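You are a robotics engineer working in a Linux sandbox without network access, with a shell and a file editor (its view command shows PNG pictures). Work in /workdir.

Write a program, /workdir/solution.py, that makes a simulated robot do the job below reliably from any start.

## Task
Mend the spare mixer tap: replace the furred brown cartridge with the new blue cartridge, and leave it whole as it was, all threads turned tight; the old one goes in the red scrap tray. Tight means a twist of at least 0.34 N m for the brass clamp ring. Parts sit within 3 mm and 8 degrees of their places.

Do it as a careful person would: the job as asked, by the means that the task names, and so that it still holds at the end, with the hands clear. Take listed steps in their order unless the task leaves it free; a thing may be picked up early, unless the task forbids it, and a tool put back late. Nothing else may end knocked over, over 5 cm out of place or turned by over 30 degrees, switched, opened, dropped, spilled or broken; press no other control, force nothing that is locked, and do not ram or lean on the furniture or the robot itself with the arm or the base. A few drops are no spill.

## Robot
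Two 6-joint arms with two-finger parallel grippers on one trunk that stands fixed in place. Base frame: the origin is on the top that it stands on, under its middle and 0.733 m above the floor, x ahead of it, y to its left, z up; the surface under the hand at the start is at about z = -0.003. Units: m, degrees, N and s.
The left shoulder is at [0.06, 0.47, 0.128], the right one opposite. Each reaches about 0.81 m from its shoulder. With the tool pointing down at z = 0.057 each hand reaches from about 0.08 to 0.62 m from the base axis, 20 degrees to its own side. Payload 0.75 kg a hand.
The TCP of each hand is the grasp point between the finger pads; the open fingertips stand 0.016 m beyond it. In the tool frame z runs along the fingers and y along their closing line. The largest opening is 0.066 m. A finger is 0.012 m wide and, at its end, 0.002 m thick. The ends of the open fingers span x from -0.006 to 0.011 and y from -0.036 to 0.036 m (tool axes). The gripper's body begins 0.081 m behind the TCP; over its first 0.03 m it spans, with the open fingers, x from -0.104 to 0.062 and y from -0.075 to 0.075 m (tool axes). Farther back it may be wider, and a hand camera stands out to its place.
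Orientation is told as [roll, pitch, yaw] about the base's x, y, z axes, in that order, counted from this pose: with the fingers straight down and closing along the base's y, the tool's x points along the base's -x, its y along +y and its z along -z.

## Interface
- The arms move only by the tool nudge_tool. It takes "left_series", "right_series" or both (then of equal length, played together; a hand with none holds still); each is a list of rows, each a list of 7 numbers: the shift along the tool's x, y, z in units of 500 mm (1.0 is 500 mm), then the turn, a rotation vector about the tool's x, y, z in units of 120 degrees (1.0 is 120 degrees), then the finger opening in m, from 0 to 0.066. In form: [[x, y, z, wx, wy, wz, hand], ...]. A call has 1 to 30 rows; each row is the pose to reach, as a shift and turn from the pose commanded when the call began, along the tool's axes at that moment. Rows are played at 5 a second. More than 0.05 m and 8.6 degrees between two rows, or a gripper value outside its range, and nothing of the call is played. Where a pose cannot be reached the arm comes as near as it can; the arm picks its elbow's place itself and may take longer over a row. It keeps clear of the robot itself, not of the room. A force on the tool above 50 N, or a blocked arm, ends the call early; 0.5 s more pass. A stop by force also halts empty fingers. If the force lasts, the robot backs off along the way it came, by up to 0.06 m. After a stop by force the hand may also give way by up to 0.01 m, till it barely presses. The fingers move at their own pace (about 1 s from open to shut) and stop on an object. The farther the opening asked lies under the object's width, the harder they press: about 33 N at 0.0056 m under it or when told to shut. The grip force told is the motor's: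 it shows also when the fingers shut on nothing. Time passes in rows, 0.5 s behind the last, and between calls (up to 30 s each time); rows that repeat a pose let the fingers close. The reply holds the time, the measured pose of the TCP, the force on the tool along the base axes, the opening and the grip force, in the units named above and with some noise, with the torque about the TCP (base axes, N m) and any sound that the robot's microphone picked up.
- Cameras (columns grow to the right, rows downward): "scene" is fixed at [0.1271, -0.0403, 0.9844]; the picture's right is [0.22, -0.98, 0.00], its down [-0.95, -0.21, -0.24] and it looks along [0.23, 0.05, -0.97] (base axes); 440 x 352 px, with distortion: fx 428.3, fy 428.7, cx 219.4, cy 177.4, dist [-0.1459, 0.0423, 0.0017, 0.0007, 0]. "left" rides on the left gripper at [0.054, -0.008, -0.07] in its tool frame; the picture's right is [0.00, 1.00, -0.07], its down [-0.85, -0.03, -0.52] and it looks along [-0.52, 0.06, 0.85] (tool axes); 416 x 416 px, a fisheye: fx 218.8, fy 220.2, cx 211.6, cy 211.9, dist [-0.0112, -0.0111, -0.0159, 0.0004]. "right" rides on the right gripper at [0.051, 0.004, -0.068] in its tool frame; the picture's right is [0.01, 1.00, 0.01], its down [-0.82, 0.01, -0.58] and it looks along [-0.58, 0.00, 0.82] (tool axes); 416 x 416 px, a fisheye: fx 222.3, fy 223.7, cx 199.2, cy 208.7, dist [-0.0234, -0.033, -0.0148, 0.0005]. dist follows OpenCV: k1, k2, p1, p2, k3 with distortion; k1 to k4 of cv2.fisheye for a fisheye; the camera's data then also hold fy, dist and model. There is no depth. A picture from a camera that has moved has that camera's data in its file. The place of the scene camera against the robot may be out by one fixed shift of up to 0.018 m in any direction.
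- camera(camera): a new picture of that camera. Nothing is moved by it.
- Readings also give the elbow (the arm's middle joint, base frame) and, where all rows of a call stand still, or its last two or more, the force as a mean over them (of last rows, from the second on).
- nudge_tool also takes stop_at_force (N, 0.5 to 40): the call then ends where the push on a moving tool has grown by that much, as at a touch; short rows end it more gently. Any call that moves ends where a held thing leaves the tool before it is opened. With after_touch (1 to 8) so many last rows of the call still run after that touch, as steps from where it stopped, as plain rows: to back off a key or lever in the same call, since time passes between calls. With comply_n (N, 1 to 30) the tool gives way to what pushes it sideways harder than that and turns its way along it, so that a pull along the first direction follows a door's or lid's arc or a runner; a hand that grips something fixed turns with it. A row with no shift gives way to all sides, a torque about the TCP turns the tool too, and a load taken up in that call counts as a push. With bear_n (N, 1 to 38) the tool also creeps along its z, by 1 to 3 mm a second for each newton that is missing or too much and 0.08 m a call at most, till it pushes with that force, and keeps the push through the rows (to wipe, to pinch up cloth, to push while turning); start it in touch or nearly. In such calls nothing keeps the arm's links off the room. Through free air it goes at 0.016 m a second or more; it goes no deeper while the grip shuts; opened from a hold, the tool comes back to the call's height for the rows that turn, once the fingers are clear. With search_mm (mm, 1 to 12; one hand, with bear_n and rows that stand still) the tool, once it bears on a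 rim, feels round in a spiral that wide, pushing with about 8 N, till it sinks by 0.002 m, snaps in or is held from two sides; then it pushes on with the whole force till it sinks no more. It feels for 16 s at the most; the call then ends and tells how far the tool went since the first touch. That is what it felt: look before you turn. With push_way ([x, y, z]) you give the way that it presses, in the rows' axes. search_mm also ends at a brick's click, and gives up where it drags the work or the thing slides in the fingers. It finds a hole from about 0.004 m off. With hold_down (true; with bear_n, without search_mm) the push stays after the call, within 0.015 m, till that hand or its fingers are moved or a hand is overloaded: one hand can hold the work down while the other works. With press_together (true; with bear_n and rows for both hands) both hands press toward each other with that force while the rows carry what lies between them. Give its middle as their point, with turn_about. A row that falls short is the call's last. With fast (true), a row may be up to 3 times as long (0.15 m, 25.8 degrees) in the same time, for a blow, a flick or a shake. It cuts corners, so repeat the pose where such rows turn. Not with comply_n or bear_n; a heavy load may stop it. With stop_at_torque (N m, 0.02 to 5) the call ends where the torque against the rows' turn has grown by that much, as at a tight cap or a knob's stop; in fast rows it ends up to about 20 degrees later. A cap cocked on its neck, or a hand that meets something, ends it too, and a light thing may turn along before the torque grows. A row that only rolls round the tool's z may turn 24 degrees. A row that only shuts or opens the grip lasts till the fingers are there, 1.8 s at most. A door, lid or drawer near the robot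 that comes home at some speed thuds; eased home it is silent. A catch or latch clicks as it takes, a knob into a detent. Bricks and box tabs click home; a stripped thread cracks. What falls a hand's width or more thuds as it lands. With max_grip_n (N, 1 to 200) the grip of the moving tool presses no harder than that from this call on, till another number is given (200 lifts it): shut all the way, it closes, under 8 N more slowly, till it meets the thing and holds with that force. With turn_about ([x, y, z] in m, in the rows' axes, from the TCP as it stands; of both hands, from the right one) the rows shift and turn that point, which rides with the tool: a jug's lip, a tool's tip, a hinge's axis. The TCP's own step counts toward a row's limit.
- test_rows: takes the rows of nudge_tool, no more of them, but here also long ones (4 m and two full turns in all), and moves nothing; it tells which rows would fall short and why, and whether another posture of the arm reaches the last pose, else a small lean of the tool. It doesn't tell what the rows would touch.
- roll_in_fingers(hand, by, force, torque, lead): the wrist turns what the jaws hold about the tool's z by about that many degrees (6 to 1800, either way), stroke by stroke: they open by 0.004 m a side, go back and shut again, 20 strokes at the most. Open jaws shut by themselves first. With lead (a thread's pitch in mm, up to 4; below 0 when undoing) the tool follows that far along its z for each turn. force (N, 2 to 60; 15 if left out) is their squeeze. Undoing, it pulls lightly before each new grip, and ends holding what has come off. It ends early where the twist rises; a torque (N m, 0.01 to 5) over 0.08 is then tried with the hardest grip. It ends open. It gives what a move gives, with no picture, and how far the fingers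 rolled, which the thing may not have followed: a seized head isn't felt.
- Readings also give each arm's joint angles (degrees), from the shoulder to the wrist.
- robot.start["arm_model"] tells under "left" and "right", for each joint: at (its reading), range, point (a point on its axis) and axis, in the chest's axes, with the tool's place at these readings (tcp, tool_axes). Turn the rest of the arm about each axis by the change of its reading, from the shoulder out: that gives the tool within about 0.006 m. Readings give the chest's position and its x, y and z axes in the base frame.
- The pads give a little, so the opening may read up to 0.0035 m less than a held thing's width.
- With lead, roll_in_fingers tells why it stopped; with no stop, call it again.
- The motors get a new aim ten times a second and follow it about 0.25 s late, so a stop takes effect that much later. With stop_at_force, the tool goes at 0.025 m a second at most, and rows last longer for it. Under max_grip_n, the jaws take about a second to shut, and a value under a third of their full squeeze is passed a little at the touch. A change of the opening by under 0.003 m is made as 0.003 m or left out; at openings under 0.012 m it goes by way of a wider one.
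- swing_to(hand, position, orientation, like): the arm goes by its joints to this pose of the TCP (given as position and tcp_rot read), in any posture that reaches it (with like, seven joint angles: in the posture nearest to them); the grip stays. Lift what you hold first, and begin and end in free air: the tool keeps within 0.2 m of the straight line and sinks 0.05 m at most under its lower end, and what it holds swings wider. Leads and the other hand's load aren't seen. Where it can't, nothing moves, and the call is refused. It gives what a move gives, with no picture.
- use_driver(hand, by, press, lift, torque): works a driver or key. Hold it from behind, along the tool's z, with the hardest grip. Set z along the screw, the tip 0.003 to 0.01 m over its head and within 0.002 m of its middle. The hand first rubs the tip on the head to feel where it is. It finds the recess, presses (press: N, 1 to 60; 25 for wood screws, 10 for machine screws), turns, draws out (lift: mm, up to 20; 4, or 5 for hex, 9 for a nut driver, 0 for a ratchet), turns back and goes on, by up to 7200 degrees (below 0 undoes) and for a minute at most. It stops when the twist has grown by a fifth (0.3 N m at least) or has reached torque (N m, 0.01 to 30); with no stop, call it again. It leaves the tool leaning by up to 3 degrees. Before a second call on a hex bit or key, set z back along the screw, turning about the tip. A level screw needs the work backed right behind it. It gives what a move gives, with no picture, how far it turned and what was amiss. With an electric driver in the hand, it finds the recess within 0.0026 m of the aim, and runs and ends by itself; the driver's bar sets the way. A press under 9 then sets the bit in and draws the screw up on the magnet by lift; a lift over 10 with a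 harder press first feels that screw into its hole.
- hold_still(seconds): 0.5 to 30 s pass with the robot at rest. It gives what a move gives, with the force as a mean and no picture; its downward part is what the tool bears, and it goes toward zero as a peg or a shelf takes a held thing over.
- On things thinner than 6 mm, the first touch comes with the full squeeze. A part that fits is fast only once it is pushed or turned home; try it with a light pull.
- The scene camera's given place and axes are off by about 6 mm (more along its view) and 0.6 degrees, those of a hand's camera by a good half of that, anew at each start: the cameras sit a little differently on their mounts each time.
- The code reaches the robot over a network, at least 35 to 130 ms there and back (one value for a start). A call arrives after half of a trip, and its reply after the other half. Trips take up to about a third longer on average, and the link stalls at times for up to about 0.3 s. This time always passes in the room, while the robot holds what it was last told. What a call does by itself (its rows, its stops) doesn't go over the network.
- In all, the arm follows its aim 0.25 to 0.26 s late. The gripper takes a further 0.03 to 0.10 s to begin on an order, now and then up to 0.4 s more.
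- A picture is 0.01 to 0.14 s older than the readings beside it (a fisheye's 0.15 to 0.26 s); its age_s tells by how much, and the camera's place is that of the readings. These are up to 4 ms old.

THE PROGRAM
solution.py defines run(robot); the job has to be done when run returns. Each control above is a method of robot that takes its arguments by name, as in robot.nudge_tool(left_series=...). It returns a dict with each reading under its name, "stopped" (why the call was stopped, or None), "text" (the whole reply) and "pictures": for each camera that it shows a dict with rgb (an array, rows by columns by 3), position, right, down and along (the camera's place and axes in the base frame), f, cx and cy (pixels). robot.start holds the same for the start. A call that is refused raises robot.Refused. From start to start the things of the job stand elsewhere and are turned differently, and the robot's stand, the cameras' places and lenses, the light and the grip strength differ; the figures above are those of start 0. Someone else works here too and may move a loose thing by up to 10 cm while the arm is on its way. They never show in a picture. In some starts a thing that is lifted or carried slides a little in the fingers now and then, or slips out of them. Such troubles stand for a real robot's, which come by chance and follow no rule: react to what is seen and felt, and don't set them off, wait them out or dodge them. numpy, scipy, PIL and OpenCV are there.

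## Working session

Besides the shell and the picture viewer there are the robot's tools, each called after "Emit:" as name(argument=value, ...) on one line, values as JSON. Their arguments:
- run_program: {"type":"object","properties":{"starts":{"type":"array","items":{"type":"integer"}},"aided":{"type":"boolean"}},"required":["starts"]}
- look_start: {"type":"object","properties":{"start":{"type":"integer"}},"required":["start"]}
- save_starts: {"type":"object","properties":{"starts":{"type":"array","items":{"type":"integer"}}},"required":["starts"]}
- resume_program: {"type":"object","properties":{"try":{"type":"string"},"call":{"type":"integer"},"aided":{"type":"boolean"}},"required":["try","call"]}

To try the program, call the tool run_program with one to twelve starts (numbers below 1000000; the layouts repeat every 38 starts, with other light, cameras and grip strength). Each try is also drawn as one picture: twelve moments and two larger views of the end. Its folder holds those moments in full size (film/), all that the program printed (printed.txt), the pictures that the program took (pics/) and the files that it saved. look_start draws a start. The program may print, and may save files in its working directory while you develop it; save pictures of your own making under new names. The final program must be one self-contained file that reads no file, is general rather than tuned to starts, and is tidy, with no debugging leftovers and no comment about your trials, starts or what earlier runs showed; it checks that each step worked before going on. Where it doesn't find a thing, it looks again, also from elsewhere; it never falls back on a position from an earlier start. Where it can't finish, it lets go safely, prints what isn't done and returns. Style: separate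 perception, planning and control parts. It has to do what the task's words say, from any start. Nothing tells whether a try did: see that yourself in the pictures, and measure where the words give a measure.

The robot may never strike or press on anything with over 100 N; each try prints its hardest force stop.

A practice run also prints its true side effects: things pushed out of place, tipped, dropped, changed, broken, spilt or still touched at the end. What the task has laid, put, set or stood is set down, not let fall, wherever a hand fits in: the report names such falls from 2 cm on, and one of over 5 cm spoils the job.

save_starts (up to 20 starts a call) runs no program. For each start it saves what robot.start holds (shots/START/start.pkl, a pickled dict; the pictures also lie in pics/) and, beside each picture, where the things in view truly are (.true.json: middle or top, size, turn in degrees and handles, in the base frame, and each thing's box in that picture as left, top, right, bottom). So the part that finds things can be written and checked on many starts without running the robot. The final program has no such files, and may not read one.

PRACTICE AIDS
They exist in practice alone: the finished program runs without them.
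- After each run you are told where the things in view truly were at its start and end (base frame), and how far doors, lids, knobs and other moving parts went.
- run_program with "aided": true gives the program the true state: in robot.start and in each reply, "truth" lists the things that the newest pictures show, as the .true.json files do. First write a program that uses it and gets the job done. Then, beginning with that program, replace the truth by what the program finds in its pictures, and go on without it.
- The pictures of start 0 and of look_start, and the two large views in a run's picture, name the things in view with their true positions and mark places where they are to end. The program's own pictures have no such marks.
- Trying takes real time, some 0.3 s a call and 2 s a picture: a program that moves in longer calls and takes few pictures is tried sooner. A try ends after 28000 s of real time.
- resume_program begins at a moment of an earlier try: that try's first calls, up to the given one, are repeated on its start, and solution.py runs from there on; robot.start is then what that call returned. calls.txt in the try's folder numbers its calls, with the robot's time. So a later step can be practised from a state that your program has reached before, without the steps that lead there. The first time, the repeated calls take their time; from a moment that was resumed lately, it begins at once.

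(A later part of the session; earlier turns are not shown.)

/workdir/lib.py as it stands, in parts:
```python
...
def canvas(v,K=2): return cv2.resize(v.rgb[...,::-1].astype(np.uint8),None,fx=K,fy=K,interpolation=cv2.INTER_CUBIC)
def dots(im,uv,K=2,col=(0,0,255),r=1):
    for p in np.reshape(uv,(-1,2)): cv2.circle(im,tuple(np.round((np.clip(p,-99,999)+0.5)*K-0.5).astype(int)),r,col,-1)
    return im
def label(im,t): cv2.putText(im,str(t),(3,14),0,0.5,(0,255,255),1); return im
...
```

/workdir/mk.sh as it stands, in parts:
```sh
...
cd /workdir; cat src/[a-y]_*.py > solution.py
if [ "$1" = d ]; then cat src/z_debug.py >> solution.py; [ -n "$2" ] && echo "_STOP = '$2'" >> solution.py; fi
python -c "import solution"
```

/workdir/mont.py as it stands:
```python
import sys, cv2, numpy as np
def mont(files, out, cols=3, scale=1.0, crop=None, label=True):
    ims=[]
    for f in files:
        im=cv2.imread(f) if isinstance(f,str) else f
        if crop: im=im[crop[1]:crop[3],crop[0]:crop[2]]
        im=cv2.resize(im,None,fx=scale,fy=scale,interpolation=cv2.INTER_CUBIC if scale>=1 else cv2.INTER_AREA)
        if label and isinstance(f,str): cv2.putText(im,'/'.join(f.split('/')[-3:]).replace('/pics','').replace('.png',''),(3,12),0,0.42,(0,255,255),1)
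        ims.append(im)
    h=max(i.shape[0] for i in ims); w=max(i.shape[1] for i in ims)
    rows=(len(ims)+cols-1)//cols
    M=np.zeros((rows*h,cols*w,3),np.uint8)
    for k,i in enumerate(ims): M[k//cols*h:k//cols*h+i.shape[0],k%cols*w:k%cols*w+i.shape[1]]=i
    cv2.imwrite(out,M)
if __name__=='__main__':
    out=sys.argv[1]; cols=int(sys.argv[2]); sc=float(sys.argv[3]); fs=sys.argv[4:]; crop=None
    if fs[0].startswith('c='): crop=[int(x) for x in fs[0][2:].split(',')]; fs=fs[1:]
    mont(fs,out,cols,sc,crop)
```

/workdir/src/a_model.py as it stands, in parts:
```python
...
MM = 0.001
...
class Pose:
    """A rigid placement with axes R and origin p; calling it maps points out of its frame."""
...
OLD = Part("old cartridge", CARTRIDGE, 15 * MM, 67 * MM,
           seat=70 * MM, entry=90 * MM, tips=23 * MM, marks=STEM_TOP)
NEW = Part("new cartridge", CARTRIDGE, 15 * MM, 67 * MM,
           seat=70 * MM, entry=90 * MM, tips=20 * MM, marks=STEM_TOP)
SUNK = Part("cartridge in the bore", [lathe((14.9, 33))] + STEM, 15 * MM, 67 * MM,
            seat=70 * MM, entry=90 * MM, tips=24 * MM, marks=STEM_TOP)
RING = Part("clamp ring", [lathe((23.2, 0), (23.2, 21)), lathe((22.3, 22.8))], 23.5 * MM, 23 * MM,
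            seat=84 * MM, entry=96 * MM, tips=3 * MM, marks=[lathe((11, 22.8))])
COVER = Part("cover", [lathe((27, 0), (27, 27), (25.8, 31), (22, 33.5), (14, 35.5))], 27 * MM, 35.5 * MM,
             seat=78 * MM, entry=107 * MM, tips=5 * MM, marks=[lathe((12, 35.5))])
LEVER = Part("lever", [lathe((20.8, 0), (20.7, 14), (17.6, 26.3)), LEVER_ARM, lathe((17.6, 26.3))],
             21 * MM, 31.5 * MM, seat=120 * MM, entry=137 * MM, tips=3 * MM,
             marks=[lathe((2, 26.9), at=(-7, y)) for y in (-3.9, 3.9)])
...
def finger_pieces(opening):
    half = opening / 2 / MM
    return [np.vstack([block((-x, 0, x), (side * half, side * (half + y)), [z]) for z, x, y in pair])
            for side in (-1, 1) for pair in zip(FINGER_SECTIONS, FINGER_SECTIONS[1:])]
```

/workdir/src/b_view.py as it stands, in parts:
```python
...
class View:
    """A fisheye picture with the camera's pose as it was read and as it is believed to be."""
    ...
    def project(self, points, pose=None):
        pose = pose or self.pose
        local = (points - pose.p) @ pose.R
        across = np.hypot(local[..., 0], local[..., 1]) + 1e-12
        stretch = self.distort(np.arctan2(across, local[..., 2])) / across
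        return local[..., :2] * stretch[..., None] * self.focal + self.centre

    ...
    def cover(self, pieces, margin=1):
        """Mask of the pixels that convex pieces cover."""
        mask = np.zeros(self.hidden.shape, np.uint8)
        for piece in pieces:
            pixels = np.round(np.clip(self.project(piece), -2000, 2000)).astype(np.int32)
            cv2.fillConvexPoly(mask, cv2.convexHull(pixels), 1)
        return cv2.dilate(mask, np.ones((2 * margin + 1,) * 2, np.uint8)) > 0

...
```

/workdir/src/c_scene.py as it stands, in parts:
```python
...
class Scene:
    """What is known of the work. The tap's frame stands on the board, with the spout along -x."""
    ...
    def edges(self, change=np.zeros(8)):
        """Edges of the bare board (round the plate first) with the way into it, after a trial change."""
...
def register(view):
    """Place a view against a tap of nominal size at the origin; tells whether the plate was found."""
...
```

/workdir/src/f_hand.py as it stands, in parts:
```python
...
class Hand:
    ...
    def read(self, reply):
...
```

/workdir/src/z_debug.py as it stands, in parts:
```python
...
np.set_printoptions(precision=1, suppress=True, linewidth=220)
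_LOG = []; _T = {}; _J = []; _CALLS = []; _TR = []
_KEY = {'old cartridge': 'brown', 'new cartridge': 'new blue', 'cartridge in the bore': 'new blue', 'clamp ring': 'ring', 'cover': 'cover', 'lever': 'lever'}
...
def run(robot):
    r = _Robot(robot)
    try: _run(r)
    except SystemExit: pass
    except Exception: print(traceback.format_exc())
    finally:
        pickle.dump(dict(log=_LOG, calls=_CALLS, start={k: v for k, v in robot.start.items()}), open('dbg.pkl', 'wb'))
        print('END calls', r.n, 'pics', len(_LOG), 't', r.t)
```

Emit:
run_program(starts=[0,3,12,22,24,30], aided=true)

```text
start 0: the program ran to its end; ended at 73 s after 44 calls; force stops 0; side effects: none; picture: runs/024_start0/film.png
truly, at the start (base frame, m): new blue cartridge middle [0.331, 0.169, 0.041], turned -8.0 degrees; chrome cover middle [0.375, 0.047, 0.105], turned -85.0 degrees; tap lever middle [0.343, 0.045, 0.146], turned -85.0 degrees; red scrap tray top [0.425, -0.164, 0.011], turned 101.0 degrees; spare mixer tap middle [0.344, 0.045, 0.053], turned -85.0 degrees; red scrap tray middle [0.425, -0.164, 0.019], turned 101.0 degrees; mixer work board middle [0.345, 0.045, 0.002], turned -85.0 degrees; mixer tap leaflet middle [0.62, 0.137, 0.12], turned -82.0 degrees
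truly, at the end (base frame, m): new blue cartridge middle [0.331, 0.169, 0.041], turned -8.0 degrees; chrome cover middle [0.375, 0.047, 0.105], turned -85.0 degrees; tap lever middle [0.343, 0.045, 0.146], turned -85.0 degrees; red scrap tray top [0.425, -0.164, 0.011], turned 101.0 degrees; red scrap tray middle [0.425, -0.164, 0.019], turned 101.0 degrees; spare mixer tap middle [0.344, 0.045, 0.053], turned -85.0 degrees; mixer work board middle [0.345, 0.045, 0.002], turned -85.0 degrees; blue pyjama top middle [0.366, 0.607, 0.033], its own corners (two of the hem, then the upper outer ends) [[0.378, 0.528, 0.003], [0.363, 0.6, 0.003], [0.46, 0.665, 0.002], [0.294, 0.545, 0.002]], the middle of its top edge [0.382, 0.693, 0.006], 21% lying open; pyjama basket middle [0.376, 0.605, 0.039], turned 5.0 degrees
== look over the work (call 0, t 0, cpu 0)
   survey [379.7  46.6   4.4] 6.2 scale 1.0077 [112.7 297.2 173.5 297.7] TRUE [374.8  47.7   7. ] 5 1.0238 ratio 0.9843 10
     errors [-1.1  0.5  0.1  1.6 -0.9 -4.5] [ 0.7 -2.6 -0.8]
     errors [-1.4  1.3 -0.8 -0.2  0.6  1. ] [-0.7  2.6  0.8]
     resid [  2.4   0.7   0.7   2.6   0.9   0.8   1.    1.7   7.9 360.6]
   tray None [  30.8 -210.3   11.7]
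   standing new cartridge [-32.3 122.3   0.1] y-15.2 t0.0 TRUE [-32.3 121.8  -0.5] y77 t0 0.58 0.58
   tray None [  30.8 -210.3   11.7]
   standing new cartridge [-31.8 122.3   0.1] y-15.3 t0.2 TRUE [-32.3 121.8  -0.5] y77 t0 0.56
   tray None [  30.8 -210.3   11.7]
   standing new cartridge [-30.8 122.3   0.1] y-19.4 t0.3 TRUE [-32.3 121.8  -0.5] y77 t0 0.40
   tray None [  30.8 -210.3   11.7]
   standing new cartridge [-31.  121.9  -0.9] y-32.6 t0.2 TRUE [-32.3 121.8  -0.5] y77 t0 0.59
   tray None [  30.8 -210.3   11.7]
   standing new cartridge [-31.3 122.4   0.2] y-31.8 t0.2 TRUE [-32.3 121.8  -0.5] y77 t0 0.45
   tray ('[  31.7 -211.8    0. ] y6.0 t0.0', array([47.8, 59.5])) [  30.8 -210.3   11.7]
   standing new cartridge None TRUE [-32.3 121.8  -0.5] y77 t0 0.00
   tray ('[  31.3 -211.9    0. ] y5.7 t0.0', array([47.2, 59.7])) [  30.8 -210.3   11.7]
   standing new cartridge None TRUE [-32.3 121.8  -0.5] y77 t0 0.23
   tray ('[  30.9 -211.4    0. ] y5.7 t0.0', array([48.1, 59.4])) [  30.8 -210.3   11.7]
   standing new cartridge [-32.4 121.5   0.8] y-18.9 t0.2 TRUE [-32.3 121.8  -0.5] y77 t0 0.35 0.36 0.36
   tray ('[  32.2 -211.7    0. ] y7.4 t0.0', array([46.7, 59.1])) [  30.8 -210.3   11.7]
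   standing new cartridge [-31.8 122.1   0.3] y-21.7 t0.1 TRUE [-32.3 121.8  -0.5] y77 t0 0.54
   tray None [  30.8 -210.3   11.7]
   standing new cartridge None TRUE [-32.3 121.8  -0.5] y77 t0 0.03
END calls 44 pics 13 t 73.1

start 3: the program ran to its end; ended at 70 s after 41 calls; force stops 0; side effects: none; picture: runs/024_start3/film.png
truly, at the start (base frame, m): new blue cartridge middle [0.438, 0.096, 0.037], turned -170.0 degrees; chrome cover middle [0.374, -0.015, 0.098], turned -97.0 degrees; tap lever middle [0.343, -0.011, 0.138], turned -97.0 degrees; red scrap tray top [0.429, -0.218, 0.008], turned 91.0 degrees; spare mixer tap middle [0.345, -0.011, 0.048], turned -97.0 degrees; red scrap tray middle [0.429, -0.218, 0.015], turned 91.0 degrees; mixer work board middle [0.337, 0.011, -0.001], turned -85.0 degrees; mixer tap leaflet middle [0.631, 0.063, 0.125], turned -86.0 degrees
truly, at the end (base frame, m): new blue cartridge middle [0.438, 0.096, 0.037], turned -170.0 degrees; chrome cover middle [0.374, -0.015, 0.098], turned -97.0 degrees; tap lever middle [0.343, -0.011, 0.138], turned -97.0 degrees; red scrap tray top [0.429, -0.218, 0.008], turned 91.0 degrees; red scrap tray middle [0.429, -0.218, 0.015], turned 91.0 degrees; spare mixer tap middle [0.345, -0.011, 0.048], turned -97.0 degrees; mixer work board middle [0.337, 0.011, -0.001], turned -85.0 degrees; blue pyjama top middle [0.363, 0.573, 0.03], its own corners (two of the hem, then the upper outer ends) [[0.374, 0.494, 0.0], [0.36, 0.566, 0.0], [0.457, 0.63, 0.0], [0.291, 0.512, 0.0]], the middle of its top edge [0.379, 0.659, 0.004], 21% lying open; pyjama basket middle [0.373, 0.571, 0.04], turned 5.0 degrees; mixer tap leaflet middle [0.631, 0.063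, 0.125], turned -86.0 degrees
== look over the work (call 0, t 0, cpu 0)
   survey [373.4 -16.5   2.6] -7.1 scale 0.9885 [125.5 341.1 196.1 282.7] TRUE [374.6 -14.6   4. ] -7 0.9881 ratio 1.0004 10
     errors [-0.8  0.  -0.1  1.6  0.6 -1.9] [ 0.5 -0.2  0.7]
     errors [ 0.3 -0.4  0.3 -0.9 -0.7  1.8] [-0.5  0.2 -0.7]
     resid [0.8 0.5 3.4 0.7 0.4 1.6 0.7 0.4 0.3 1.1]
   tray None [  79.7 -197.6   11.1]
   standing new cartridge None TRUE [ 50. 119.  -0.] y-73 t0
   tray None [  79.7 -197.6   11.1]
   standing new cartridge [ 50.  120.2  -0. ] y1.0 t0.1 TRUE [ 50. 119.  -0.] y-73 t0 0.56 0.56
   tray None [  79.7 -197.6   11.1]
   standing new cartridge [ 50.4 120.3  -0.1] y6.9 t0.2 TRUE [ 50. 119.  -0.] y-73 t0 0.54
   tray None [  79.7 -197.6   11.1]
   standing new cartridge [ 50.8 119.8  -0.5] y4.6 t0.2 TRUE [ 50. 119.  -0.] y-73 t0 0.52
   tray None [  79.7 -197.6   11.1]
   standing new cartridge [ 50.  119.7  -0.2] y0.6 t0.1 TRUE [ 50. 119.  -0.] y-73 t0 0.56
   tray ('[  81.1 -197.2    0. ] y11.8 t0.0', array([51., 60.])) [  79.7 -197.6   11.1]
   standing new cartridge [ 49.7 119.9  -0.1] y-4.7 t0.2 TRUE [ 50. 119.  -0.] y-73 t0 0.47
   tray None [  79.7 -197.6   11.1]
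   standing new cartridge None TRUE [ 50. 119.  -0.] y-73 t0 0.00
   tray ('[  79.4 -186.1    0. ] y7.4 t0.0', array([51.4, 49.6])) [  79.7 -197.6   11.1]
   standing new cartridge None TRUE [ 50. 119.  -0.] y-73 t0 0.00
   tray None [  79.7 -197.6   11.1]
   standing new cartridge None TRUE [ 50. 119.  -0.] y-73 t0 0.00
   tray ('[  80.5 -198.1    0. ] y8.5 t0.0', array([51.4, 60.8])) [  79.7 -197.6   11.1]
   standing new cartridge [ 49.6 119.6  -0.1] y-8.8 t0.1 TRUE [ 50. 119.  -0.] y-73 t0 0.33
END calls 41 pics 12 t 70.3

start 12: the program ran to its end; ended at 73 s after 44 calls; force stops 0; side effects: none; picture: runs/024_start12/film.png
truly, at the start (base frame, m): new blue cartridge middle [0.307, 0.253, 0.038], turned 26.0 degrees; chrome cover middle [0.347, 0.142, 0.105], turned -72.0 degrees; tap lever middle [0.315, 0.131, 0.148], turned -72.0 degrees; red scrap tray top [0.386, -0.083, 0.006], turned 94.0 degrees; spare mixer tap middle [0.316, 0.131, 0.05], turned -72.0 degrees; mixer work board middle [0.316, 0.12, -0.003], turned -86.0 degrees; mixer tap leaflet middle [0.604, 0.229, 0.131], turned -86.0 degrees; red scrap tray middle [0.386, -0.083, 0.013], turned 94.0 degrees
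truly, at the end (base frame, m): new blue cartridge middle [0.307, 0.253, 0.038], turned 26.0 degrees; chrome cover middle [0.347, 0.142, 0.105], turned -72.0 degrees; tap lever middle [0.315, 0.131, 0.148], turned -72.0 degrees; red scrap tray top [0.386, -0.083, 0.006], turned 94.0 degrees; red scrap tray middle [0.386, -0.083, 0.013], turned 94.0 degrees; spare mixer tap middle [0.316, 0.131, 0.05], turned -72.0 degrees; mixer work board middle [0.316, 0.12, -0.003], turned -86.0 degrees; mixer tap leaflet middle [0.604, 0.229, 0.131], turned -86.0 degrees; blue pyjama top middle [0.351, 0.681, 0.028], its own corners (two of the hem, then the upper outer ends) [[0.36, 0.602, -0.002], [0.348, 0.674, -0.002], [0.446, 0.737, -0.003], [0.277, 0.621, -0.003]], the middle of its top edge [0.368, 0.767, 0.001], 21% lying open; pyjama basket middle [0.36, 0.679, 0.034], turned 4.0 degrees
== look over the work (call 0, t 0, cpu 0)
   survey [326.2 124.6  -0.8] 15.7 scale 1.0663 [109.9 261.2 173.5 301.5] TRUE [346.7 141.    2. ] 18 1.0690 ratio 0.9975 9
     errors [ 3.7  1.   0.1 -3.   1.2  0.5] [ 1.3 -3.6  0.3]
     errors [ 1.1 -5.5  0.1  0.4  5.8  3.5] [-1.3  3.6 -0.3]
     resid [  1.    0.7   0.8   0.8   1.2  44.5  90.3 132.3  46. ]
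   tray None [ -29.8 -210.6   10.3]
   standing new cartridge None TRUE [ -3.  111.1   0. ] y98 t0
   tray ('[ -27.8 -198.8    0. ] y-14.7 t0.0', array([45. , 49.5])) [ -29.8 -210.6   10.3]
   standing new cartridge [ -2.1 109.6   0.4] y-21.1 t0.0 TRUE [ -3.  111.1   0. ] y98 t0 0.49 0.50
   tray None [ -29.8 -210.6   10.3]
   standing new cartridge [ -1.8 110.7   0.2] y-17.2 t0.1 TRUE [ -3.  111.1   0. ] y98 t0 0.47
   tray ('[ -37.5 -207.9    0. ] y-14.7 t0.0', array([37.5, 61.5])) [ -29.8 -210.6   10.3]
   standing new cartridge [ -1.7 110.1  -0.1] y-11.4 t0.1 TRUE [ -3.  111.1   0. ] y98 t0 0.49
   tray None [ -29.8 -210.6   10.3]
   standing new cartridge [ -1.1 110.2   0.3] y-10.2 t0.3 TRUE [ -3.  111.1   0. ] y98 t0 0.54
   tray ('[ -31.4 -212.4    0. ] y-14.7 t0.0', array([45. , 61.5])) [ -29.8 -210.6   10.3]
   standing new cartridge [ -2.5 109.3  -0.2] y-9.1 t0.1 TRUE [ -3.  111.1   0. ] y98 t0 0.38 0.37 0.37
   tray ('[ -24.2 -273.9    0. ] y-14.7 t0.0', array([48., 69.])) [ -29.8 -210.6   10.3]
   standing new cartridge None TRUE [ -3.  111.1   0. ] y98 t0 0.15 0.22 0.24
   tray None [ -29.8 -210.6   10.3]
   standing new cartridge None TRUE [ -3.  111.1   0. ] y98 t0 0.06
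   tray ('[ -31.4 -212.4    0. ] y-14.7 t0.0', array([45. , 61.5])) [ -29.8 -210.6   10.3]
   standing new cartridge None TRUE [ -3.  111.1   0. ] y98 t0 0.00
END calls 44 pics 13 t 72.5

start 22: the program ran to its end; ended at 76 s after 44 calls; force stops 0; side effects: none; picture: runs/024_start22/film.png
truly, at the start (base frame, m): new blue cartridge middle [0.462, 0.138, 0.043], turned -26.0 degrees; chrome cover middle [0.372, 0.137, 0.107], turned -82.0 degrees; tap lever middle [0.339, 0.132, 0.149], turned -82.0 degrees; red scrap tray top [0.342, -0.118, 0.012], turned 158.0 degrees; red scrap tray middle [0.342, -0.118, 0.019], turned 158.0 degrees; spare mixer tap middle [0.341, 0.133, 0.055], turned -82.0 degrees; mixer work board middle [0.333, 0.114, 0.003], turned -99.0 degrees; mixer tap leaflet middle [0.621, 0.094, 0.126], turned -104.0 degrees
truly, at the end (base frame, m): new blue cartridge middle [0.462, 0.138, 0.043], turned -26.0 degrees; chrome cover middle [0.372, 0.137, 0.107], turned -82.0 degrees; tap lever middle [0.339, 0.132, 0.149], turned -82.0 degrees; red scrap tray top [0.342, -0.118, 0.012], turned 158.0 degrees; red scrap tray middle [0.342, -0.118, 0.019], turned 158.0 degrees; spare mixer tap middle [0.341, 0.133, 0.055], turned -82.0 degrees; mixer work board middle [0.333, 0.114, 0.003], turned -99.0 degrees; mixer tap leaflet middle [0.621, 0.094, 0.126], turned -104.0 degrees; blue pyjama top middle [0.49, 0.655, 0.034], its own corners (two of the hem, then the upper outer ends) [[0.482, 0.576, 0.004], [0.486, 0.648, 0.004], [0.595, 0.688, 0.003], [0.406, 0.612, 0.003]], the middle of its top edge [0.526, 0.734, 0.007], 21% lying open
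== look over the work (call 0, t 0, cpu 0)
   survey [379.6 155.7  17.7] 11.1 scale 1.0213 [105.5 276.4 173.7 333.6] TRUE [372.1 137.4   8. ] 8 1.0405 ratio 0.9815 9
     errors [-2.4 -0.5 -0.2 -1.3  1.8 -0.8] [ 1.3 -0.  -0.5]
     errors [ -0.1  34.  -68.    0.2  32.   -0.9] [-1.3  0.   0.5]
     resid [  1.4   1.4   1.1   1.7   3.8  65.6  22.7 134.7  20.9]
   tray None [ -62.9 -239.    10.6]
   standing new cartridge [ 86.7 -11.7   0. ] y-28.4 t0.2 TRUE [ 85.6 -11.4  -0. ] y56 t0 0.41 0.43
   tray None [ -62.9 -239.    10.6]
   standing new cartridge [ 86.4 -11.4  -0.6] y-21.4 t0.2 TRUE [ 85.6 -11.4  -0. ] y56 t0 0.46
   tray ('[ -63.  -238.5    0. ] y58.9 t0.0', array([44.5, 55.1])) [ -62.9 -239.    10.6]
   standing new cartridge None TRUE [ 85.6 -11.4  -0. ] y56 t0 0.26
   tray ('[ -62.1 -237.7    0. ] y60.9 t0.0', array([43.9, 54.4])) [ -62.9 -239.    10.6]
   standing new cartridge [ 86.6 -10.6   0.1] y-32.6 t0.1 TRUE [ 85.6 -11.4  -0. ] y56 t0 0.54
   tray None [ -62.9 -239.    10.6]
   standing new cartridge None TRUE [ 85.6 -11.4  -0. ] y56 t0 0.14
   tray None [ -62.9 -239.    10.6]
   standing new cartridge None TRUE [ 85.6 -11.4  -0. ] y56 t0 -0.01
   tray ('[ -63.4 -239.7    0. ] y60.2 t0.0', array([44.7, 55.3])) [ -62.9 -239.    10.6]
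   standing new cartridge None TRUE [ 85.6 -11.4  -0. ] y56 t0 0.00
   tray ('[-24.5  23.9   0. ] y-1.1 t0.0', array([74.1, 56.2])) [ -62.9 -239.    10.6]
   standing new cartridge None TRUE [ 85.6 -11.4  -0. ] y56 t0 0.04
   tray ('[ -63.6 -239.6    0. ] y61.7 t0.0', array([44.8, 55.1])) [ -62.9 -239.    10.6]
   standing new cartridge [ 87.  -11.6  -0.4] y-36.2 t0.1 TRUE [ 85.6 -11.4  -0. ] y56 t0 0.46
END calls 44 pics 13 t 75.8

start 24: the program ran to its end; ended at 70 s after 41 calls; force stops 0; side effects: none; picture: runs/024_start24/film.png
truly, at the start (base frame, m): new blue cartridge middle [0.367, 0.198, 0.039], turned -64.0 degrees; chrome cover middle [0.395, 0.018, 0.106], turned -88.0 degrees; tap lever middle [0.361, 0.017, 0.149], turned -88.0 degrees; red scrap tray top [0.445, -0.213, 0.006], turned 77.0 degrees; spare mixer tap middle [0.362, 0.017, 0.051], turned -88.0 degrees; mixer work board middle [0.362, 0.017, -0.002], turned -88.0 degrees; red scrap tray middle [0.445, -0.213, 0.013], turned 77.0 degrees; mixer tap leaflet middle [0.645, 0.081, 0.116], turned -91.0 degrees
truly, at the end (base frame, m): new blue cartridge middle [0.367, 0.198, 0.039], turned -64.0 degrees; chrome cover middle [0.395, 0.018, 0.106], turned -88.0 degrees; tap lever middle [0.361, 0.017, 0.149], turned -88.0 degrees; red scrap tray top [0.445, -0.213, 0.006], turned 77.0 degrees; red scrap tray middle [0.445, -0.213, 0.013], turned 77.0 degrees; spare mixer tap middle [0.362, 0.017, 0.051], turned -88.0 degrees; mixer work board middle [0.362, 0.017, -0.002], turned -88.0 degrees; blue pyjama top middle [0.416, 0.577, 0.029], its own corners (two of the hem, then the upper outer ends) [[0.423, 0.498, -0.001], [0.412, 0.57, -0.002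], [0.513, 0.629, -0.002], [0.341, 0.52, -0.002]], the middle of its top edge [0.436, 0.662, 0.002], 21% lying open; pyjama basket middle [0.425, 0.574, 0.035], turned 2.0 degrees; mixer tap leaflet middle [0.645, 0.081, 0.116], turned -91.0 degrees
== look over the work (call 0, t 0, cpu 0)
   survey [393.   25.8   0.7] 0.3 scale 1.0632 [120.8 326.8 175.8 310. ] TRUE [394.7  18.1   2. ] 2 1.0810 ratio 0.9835 10
     errors [ 1.3  2.9 -2.1 -5.5  1.1 -4.1] [-0.9 -1.2  9.3]
     errors [ 0.  -2.   3.3  2.  -2.6  1.2] [ 0.9  1.2 -9.3]
     resid [ 5.1  1.3  4.2  5.  90.3  0.8  2.1  1.6 13.1 14.2]
   tray None [  39.1 -215.3   10.2]
   standing new cartridge [-19.  170.4   0.5] y-7.3 t0.4 TRUE [-19.8 167.2   0.9] y24 t0 0.50 0.50
   tray None [  39.1 -215.3   10.2]
   standing new cartridge [-17.9 170.4   0.9] y-6.9 t0.8 TRUE [-19.8 167.2   0.9] y24 t0 0.48
   tray None [  39.1 -215.3   10.2]
   standing new cartridge [-17.8 169.4   0.3] y-2.8 t0.4 TRUE [-19.8 167.2   0.9] y24 t0 0.44
   tray None [  39.1 -215.3   10.2]
   standing new cartridge None TRUE [-19.8 167.2   0.9] y24 t0 0.00
   tray None [  39.1 -215.3   10.2]
   standing new cartridge None TRUE [-19.8 167.2   0.9] y24 t0 0.02
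   tray None [  39.1 -215.3   10.2]
   standing new cartridge None TRUE [-19.8 167.2   0.9] y24 t0 0.00
   tray None [  39.1 -215.3   10.2]
   standing new cartridge [-19.7 171.4   0.2] y-4.8 t0.3 TRUE [-19.8 167.2   0.9] y24 t0 0.54
   tray None [  39.1 -215.3   10.2]
   standing new cartridge [-20.5 171.1   0.5] y-3.5 t0.2 TRUE [-19.8 167.2   0.9] y24 t0 0.34
   tray None [  39.1 -215.3   10.2]
   standing new cartridge None TRUE [-19.8 167.2   0.9] y24 t0 0.00
   tray None [  39.1 -215.3   10.2]
   standing new cartridge None TRUE [-19.8 167.2   0.9] y24 t0 0.00
END calls 41 pics 12 t 69.6

start 30: the program ran to its end; ended at 72 s after 44 calls; force stops 0; side effects: none; picture: runs/024_start30/film.png
truly, at the start (base frame, m): new blue cartridge middle [0.433, 0.104, 0.037], turned 73.0 degrees; chrome cover middle [0.342, -0.128, 0.102], turned -103.0 degrees; tap lever middle [0.311, -0.12, 0.143], turned -103.0 degrees; red scrap tray top [0.331, -0.321, 0.007], turned 65.0 degrees; blue pyjama top middle [0.454, 0.452, 0.029], its own corners (two of the hem, then the upper outer ends) [[0.449, 0.373, -0.001], [0.45, 0.445, -0.001], [0.558, 0.488, -0.002], [0.371, 0.407, -0.002]], the middle of its top edge [0.488, 0.532, 0.002], 21% lying open; pyjama basket middle [0.463, 0.447, 0.036], turned -7.0 degrees; red scrap tray middle [0.331, -0.321, 0.014], turned 65.0 degrees; spare mixer tap middle [0.312, -0.121, 0.049], turned -103.0 degrees; mixer tap leaflet middle [0.608, -0.168, 0.131], turned -96.0 degrees; mixer work board middle [0.315, -0.093, -0.002], turned -97.0 degrees
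truly, at the end (base frame, m): new blue cartridge middle [0.433, 0.104, 0.037], turned 73.0 degrees; chrome cover middle [0.342, -0.128, 0.102], turned -103.0 degrees; tap lever middle [0.311, -0.12, 0.143], turned -103.0 degrees; red scrap tray top [0.331, -0.321, 0.007], turned 65.0 degrees; spare mixer tap middle [0.312, -0.121, 0.049], turned -103.0 degrees; mixer work board middle [0.315, -0.093, -0.002], turned -97.0 degrees; blue pyjama top middle [0.454, 0.452, 0.029], its own corners (two of the hem, then the upper outer ends) [[0.449, 0.373, -0.001], [0.45, 0.445, -0.001], [0.558, 0.488, -0.002], [0.371, 0.407, -0.002]], the middle of its top edge [0.488, 0.532, 0.002], 21% lying open; pyjama basket middle [0.463, 0.447, 0.036], turned -7.0 degrees; red scrap tray middle [0.331, -0.321, 0.014], turned 65.0 degrees; mixer tap leaflet middle [0.608, -0.168, 0.131], turned -96.0 degrees
== look over the work (call 0, t 0, cpu 0)
   survey [ 338.4 -129.9   -0.3] -13.1 scale 1.0370 [127.6 327.9 170.7 260.9] TRUE [ 342.5 -128.     3. ] -13 1.0357 ratio 1.0012 10
     errors [ 0.6  0.5 -0.7 -1.1  0.3 -1.2] [ 0.1 -1.   1.6]
     errors [ 0.8 -1.5  2.4 -2.2 -1.5 -0.8] [-0.1  1.  -1.6]
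     resid [1.3 0.9 3.9 0.7 0.6 1.6 2.4 1.7 0.9 1.4]
   tray None [  31.1 -184.    10.6]
   standing new cartridge [ 35.4 239.    0.2] y-2.9 t0.1 TRUE [ 34.7 238.   -0.5] y176 t0 0.55 0.55
   tray None [  31.1 -184.    10.6]
   standing new cartridge [ 34.9 238.9  -0. ] y-8.2 t0.1 TRUE [ 34.7 238.   -0.5] y176 t0 0.57
   tray None [  31.1 -184.    10.6]
   standing new cartridge [ 35.9 238.8   0.7] y-9.2 t0.4 TRUE [ 34.7 238.   -0.5] y176 t0 0.55
   tray ('[  30.8 -178.4    0. ] y77.5 t0.0', array([56.7, 44.8])) [  31.1 -184.    10.6]
   standing new cartridge [ 35.4 239.5   0.1] y-20.9 t0.1 TRUE [ 34.7 238.   -0.5] y176 t0 0.50
   tray None [  31.1 -184.    10.6]
   standing new cartridge [ 35.1 239.2   0.1] y-22.4 t0.1 TRUE [ 34.7 238.   -0.5] y176 t0 0.51
   tray ('[  32.1 -182.9    0. ] y77.5 t0.0', array([60.9, 46.2])) [  31.1 -184.    10.6]
   standing new cartridge None TRUE [ 34.7 238.   -0.5] y176 t0 0.00
   tray None [  31.1 -184.    10.6]
   standing new cartridge [ 34.3 239.4  -0.3] y-24.7 t0.0 TRUE [ 34.7 238.   -0.5] y176 t0 0.60
   tray ('[  32.2 -182.2    0. ] y78.8 t0.0', array([60.2, 46.3])) [  31.1 -184.    10.6]
   standing new cartridge None TRUE [ 34.7 238.   -0.5] y176 t0 0.00 0.00 0.00
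   tray None [  31.1 -184.    10.6]
   standing new cartridge None TRUE [ 34.7 238.   -0.5] y176 t0 0.00
   tray ('[  31.3 -180.4    0. ] y77.5 t0.0', array([58.6, 45.8])) [  31.1 -184.    10.6]
   standing new cartridge None TRUE [ 34.7 238.   -0.5] y176 t0 0.00
END calls 44 pics 13 t 71.9
```

```bash
cd /workdir && python - <<'EOF'
s=open('src/z_debug.py').read()
s=s.replace("_LOG = [];","import builtins\n_OUT = []\ndef print(*a):\n    t = ' '.join(map(str, a)); _OUT.append(t)\n    if not t.startswith((' ', '==')): builtins.print(t[-400:])\n_LOG = [];")
s=s.replace("        print('END calls', r.n, 'pics', len(_LOG), 't', r.t)\n","        print('END calls', r.n, 'pics', len(_LOG), 't', r.t); open('dbg.txt', 'w').write('\\n'.join(_OUT) + '\\n')\n")
open('src/z_debug.py','w').write(s)
EOF
cat >> lib.py <<'EOF'
PARTS={p.name:p for p in (OLD,NEW,SUNK,RING,COVER,LEVER)}
def dbg(run,s): return pickle.load(open(f'/workdir/runs/{run:03d}_start{s}/dbg.pkl','rb'))
def unsnap(d):
    P=lambda x: x and Pose(*x)
    return Scene(P(d['tap']),d['scale'],P(d['board']),d['board_sides'],P(d['tray']),d['tray_sides'],[PARTS[n] for n in d['fitted']],{PARTS[n]:P(p) for n,p in d['loose'].items()})
def eview(e,after=False):
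    v=View(e['pic']); tool=Pose(*e['tool']); v.pose=tool@Pose(*e['mount']); v.hidden|=v.cover([tool(p) for p in finger_pieces(e['width']+2*MM)],0)
    if after and 'after' in e: v.pose=Pose(*e['after'])
    return v
EOF
cat > t2.py <<'EOF'
from lib import *
ims=[]
for s,idx in ((12,range(6,12)),(24,(0,2,4,5,10,11))):
    D=dbg(24,s)
    for i in idx:
        e=D['log'][i]; v=eview(e); ok=register(v); im=canvas(v,1); im[v.off_board>1]//=2; dots(im,v.project(Scene(Pose()).edges()[0]),1); ims.append(label(im,f'{s} {i} {ok}'))
mont(ims,'v/a.png',4)
EOF
python t2.py
```

```text
(no output)
```

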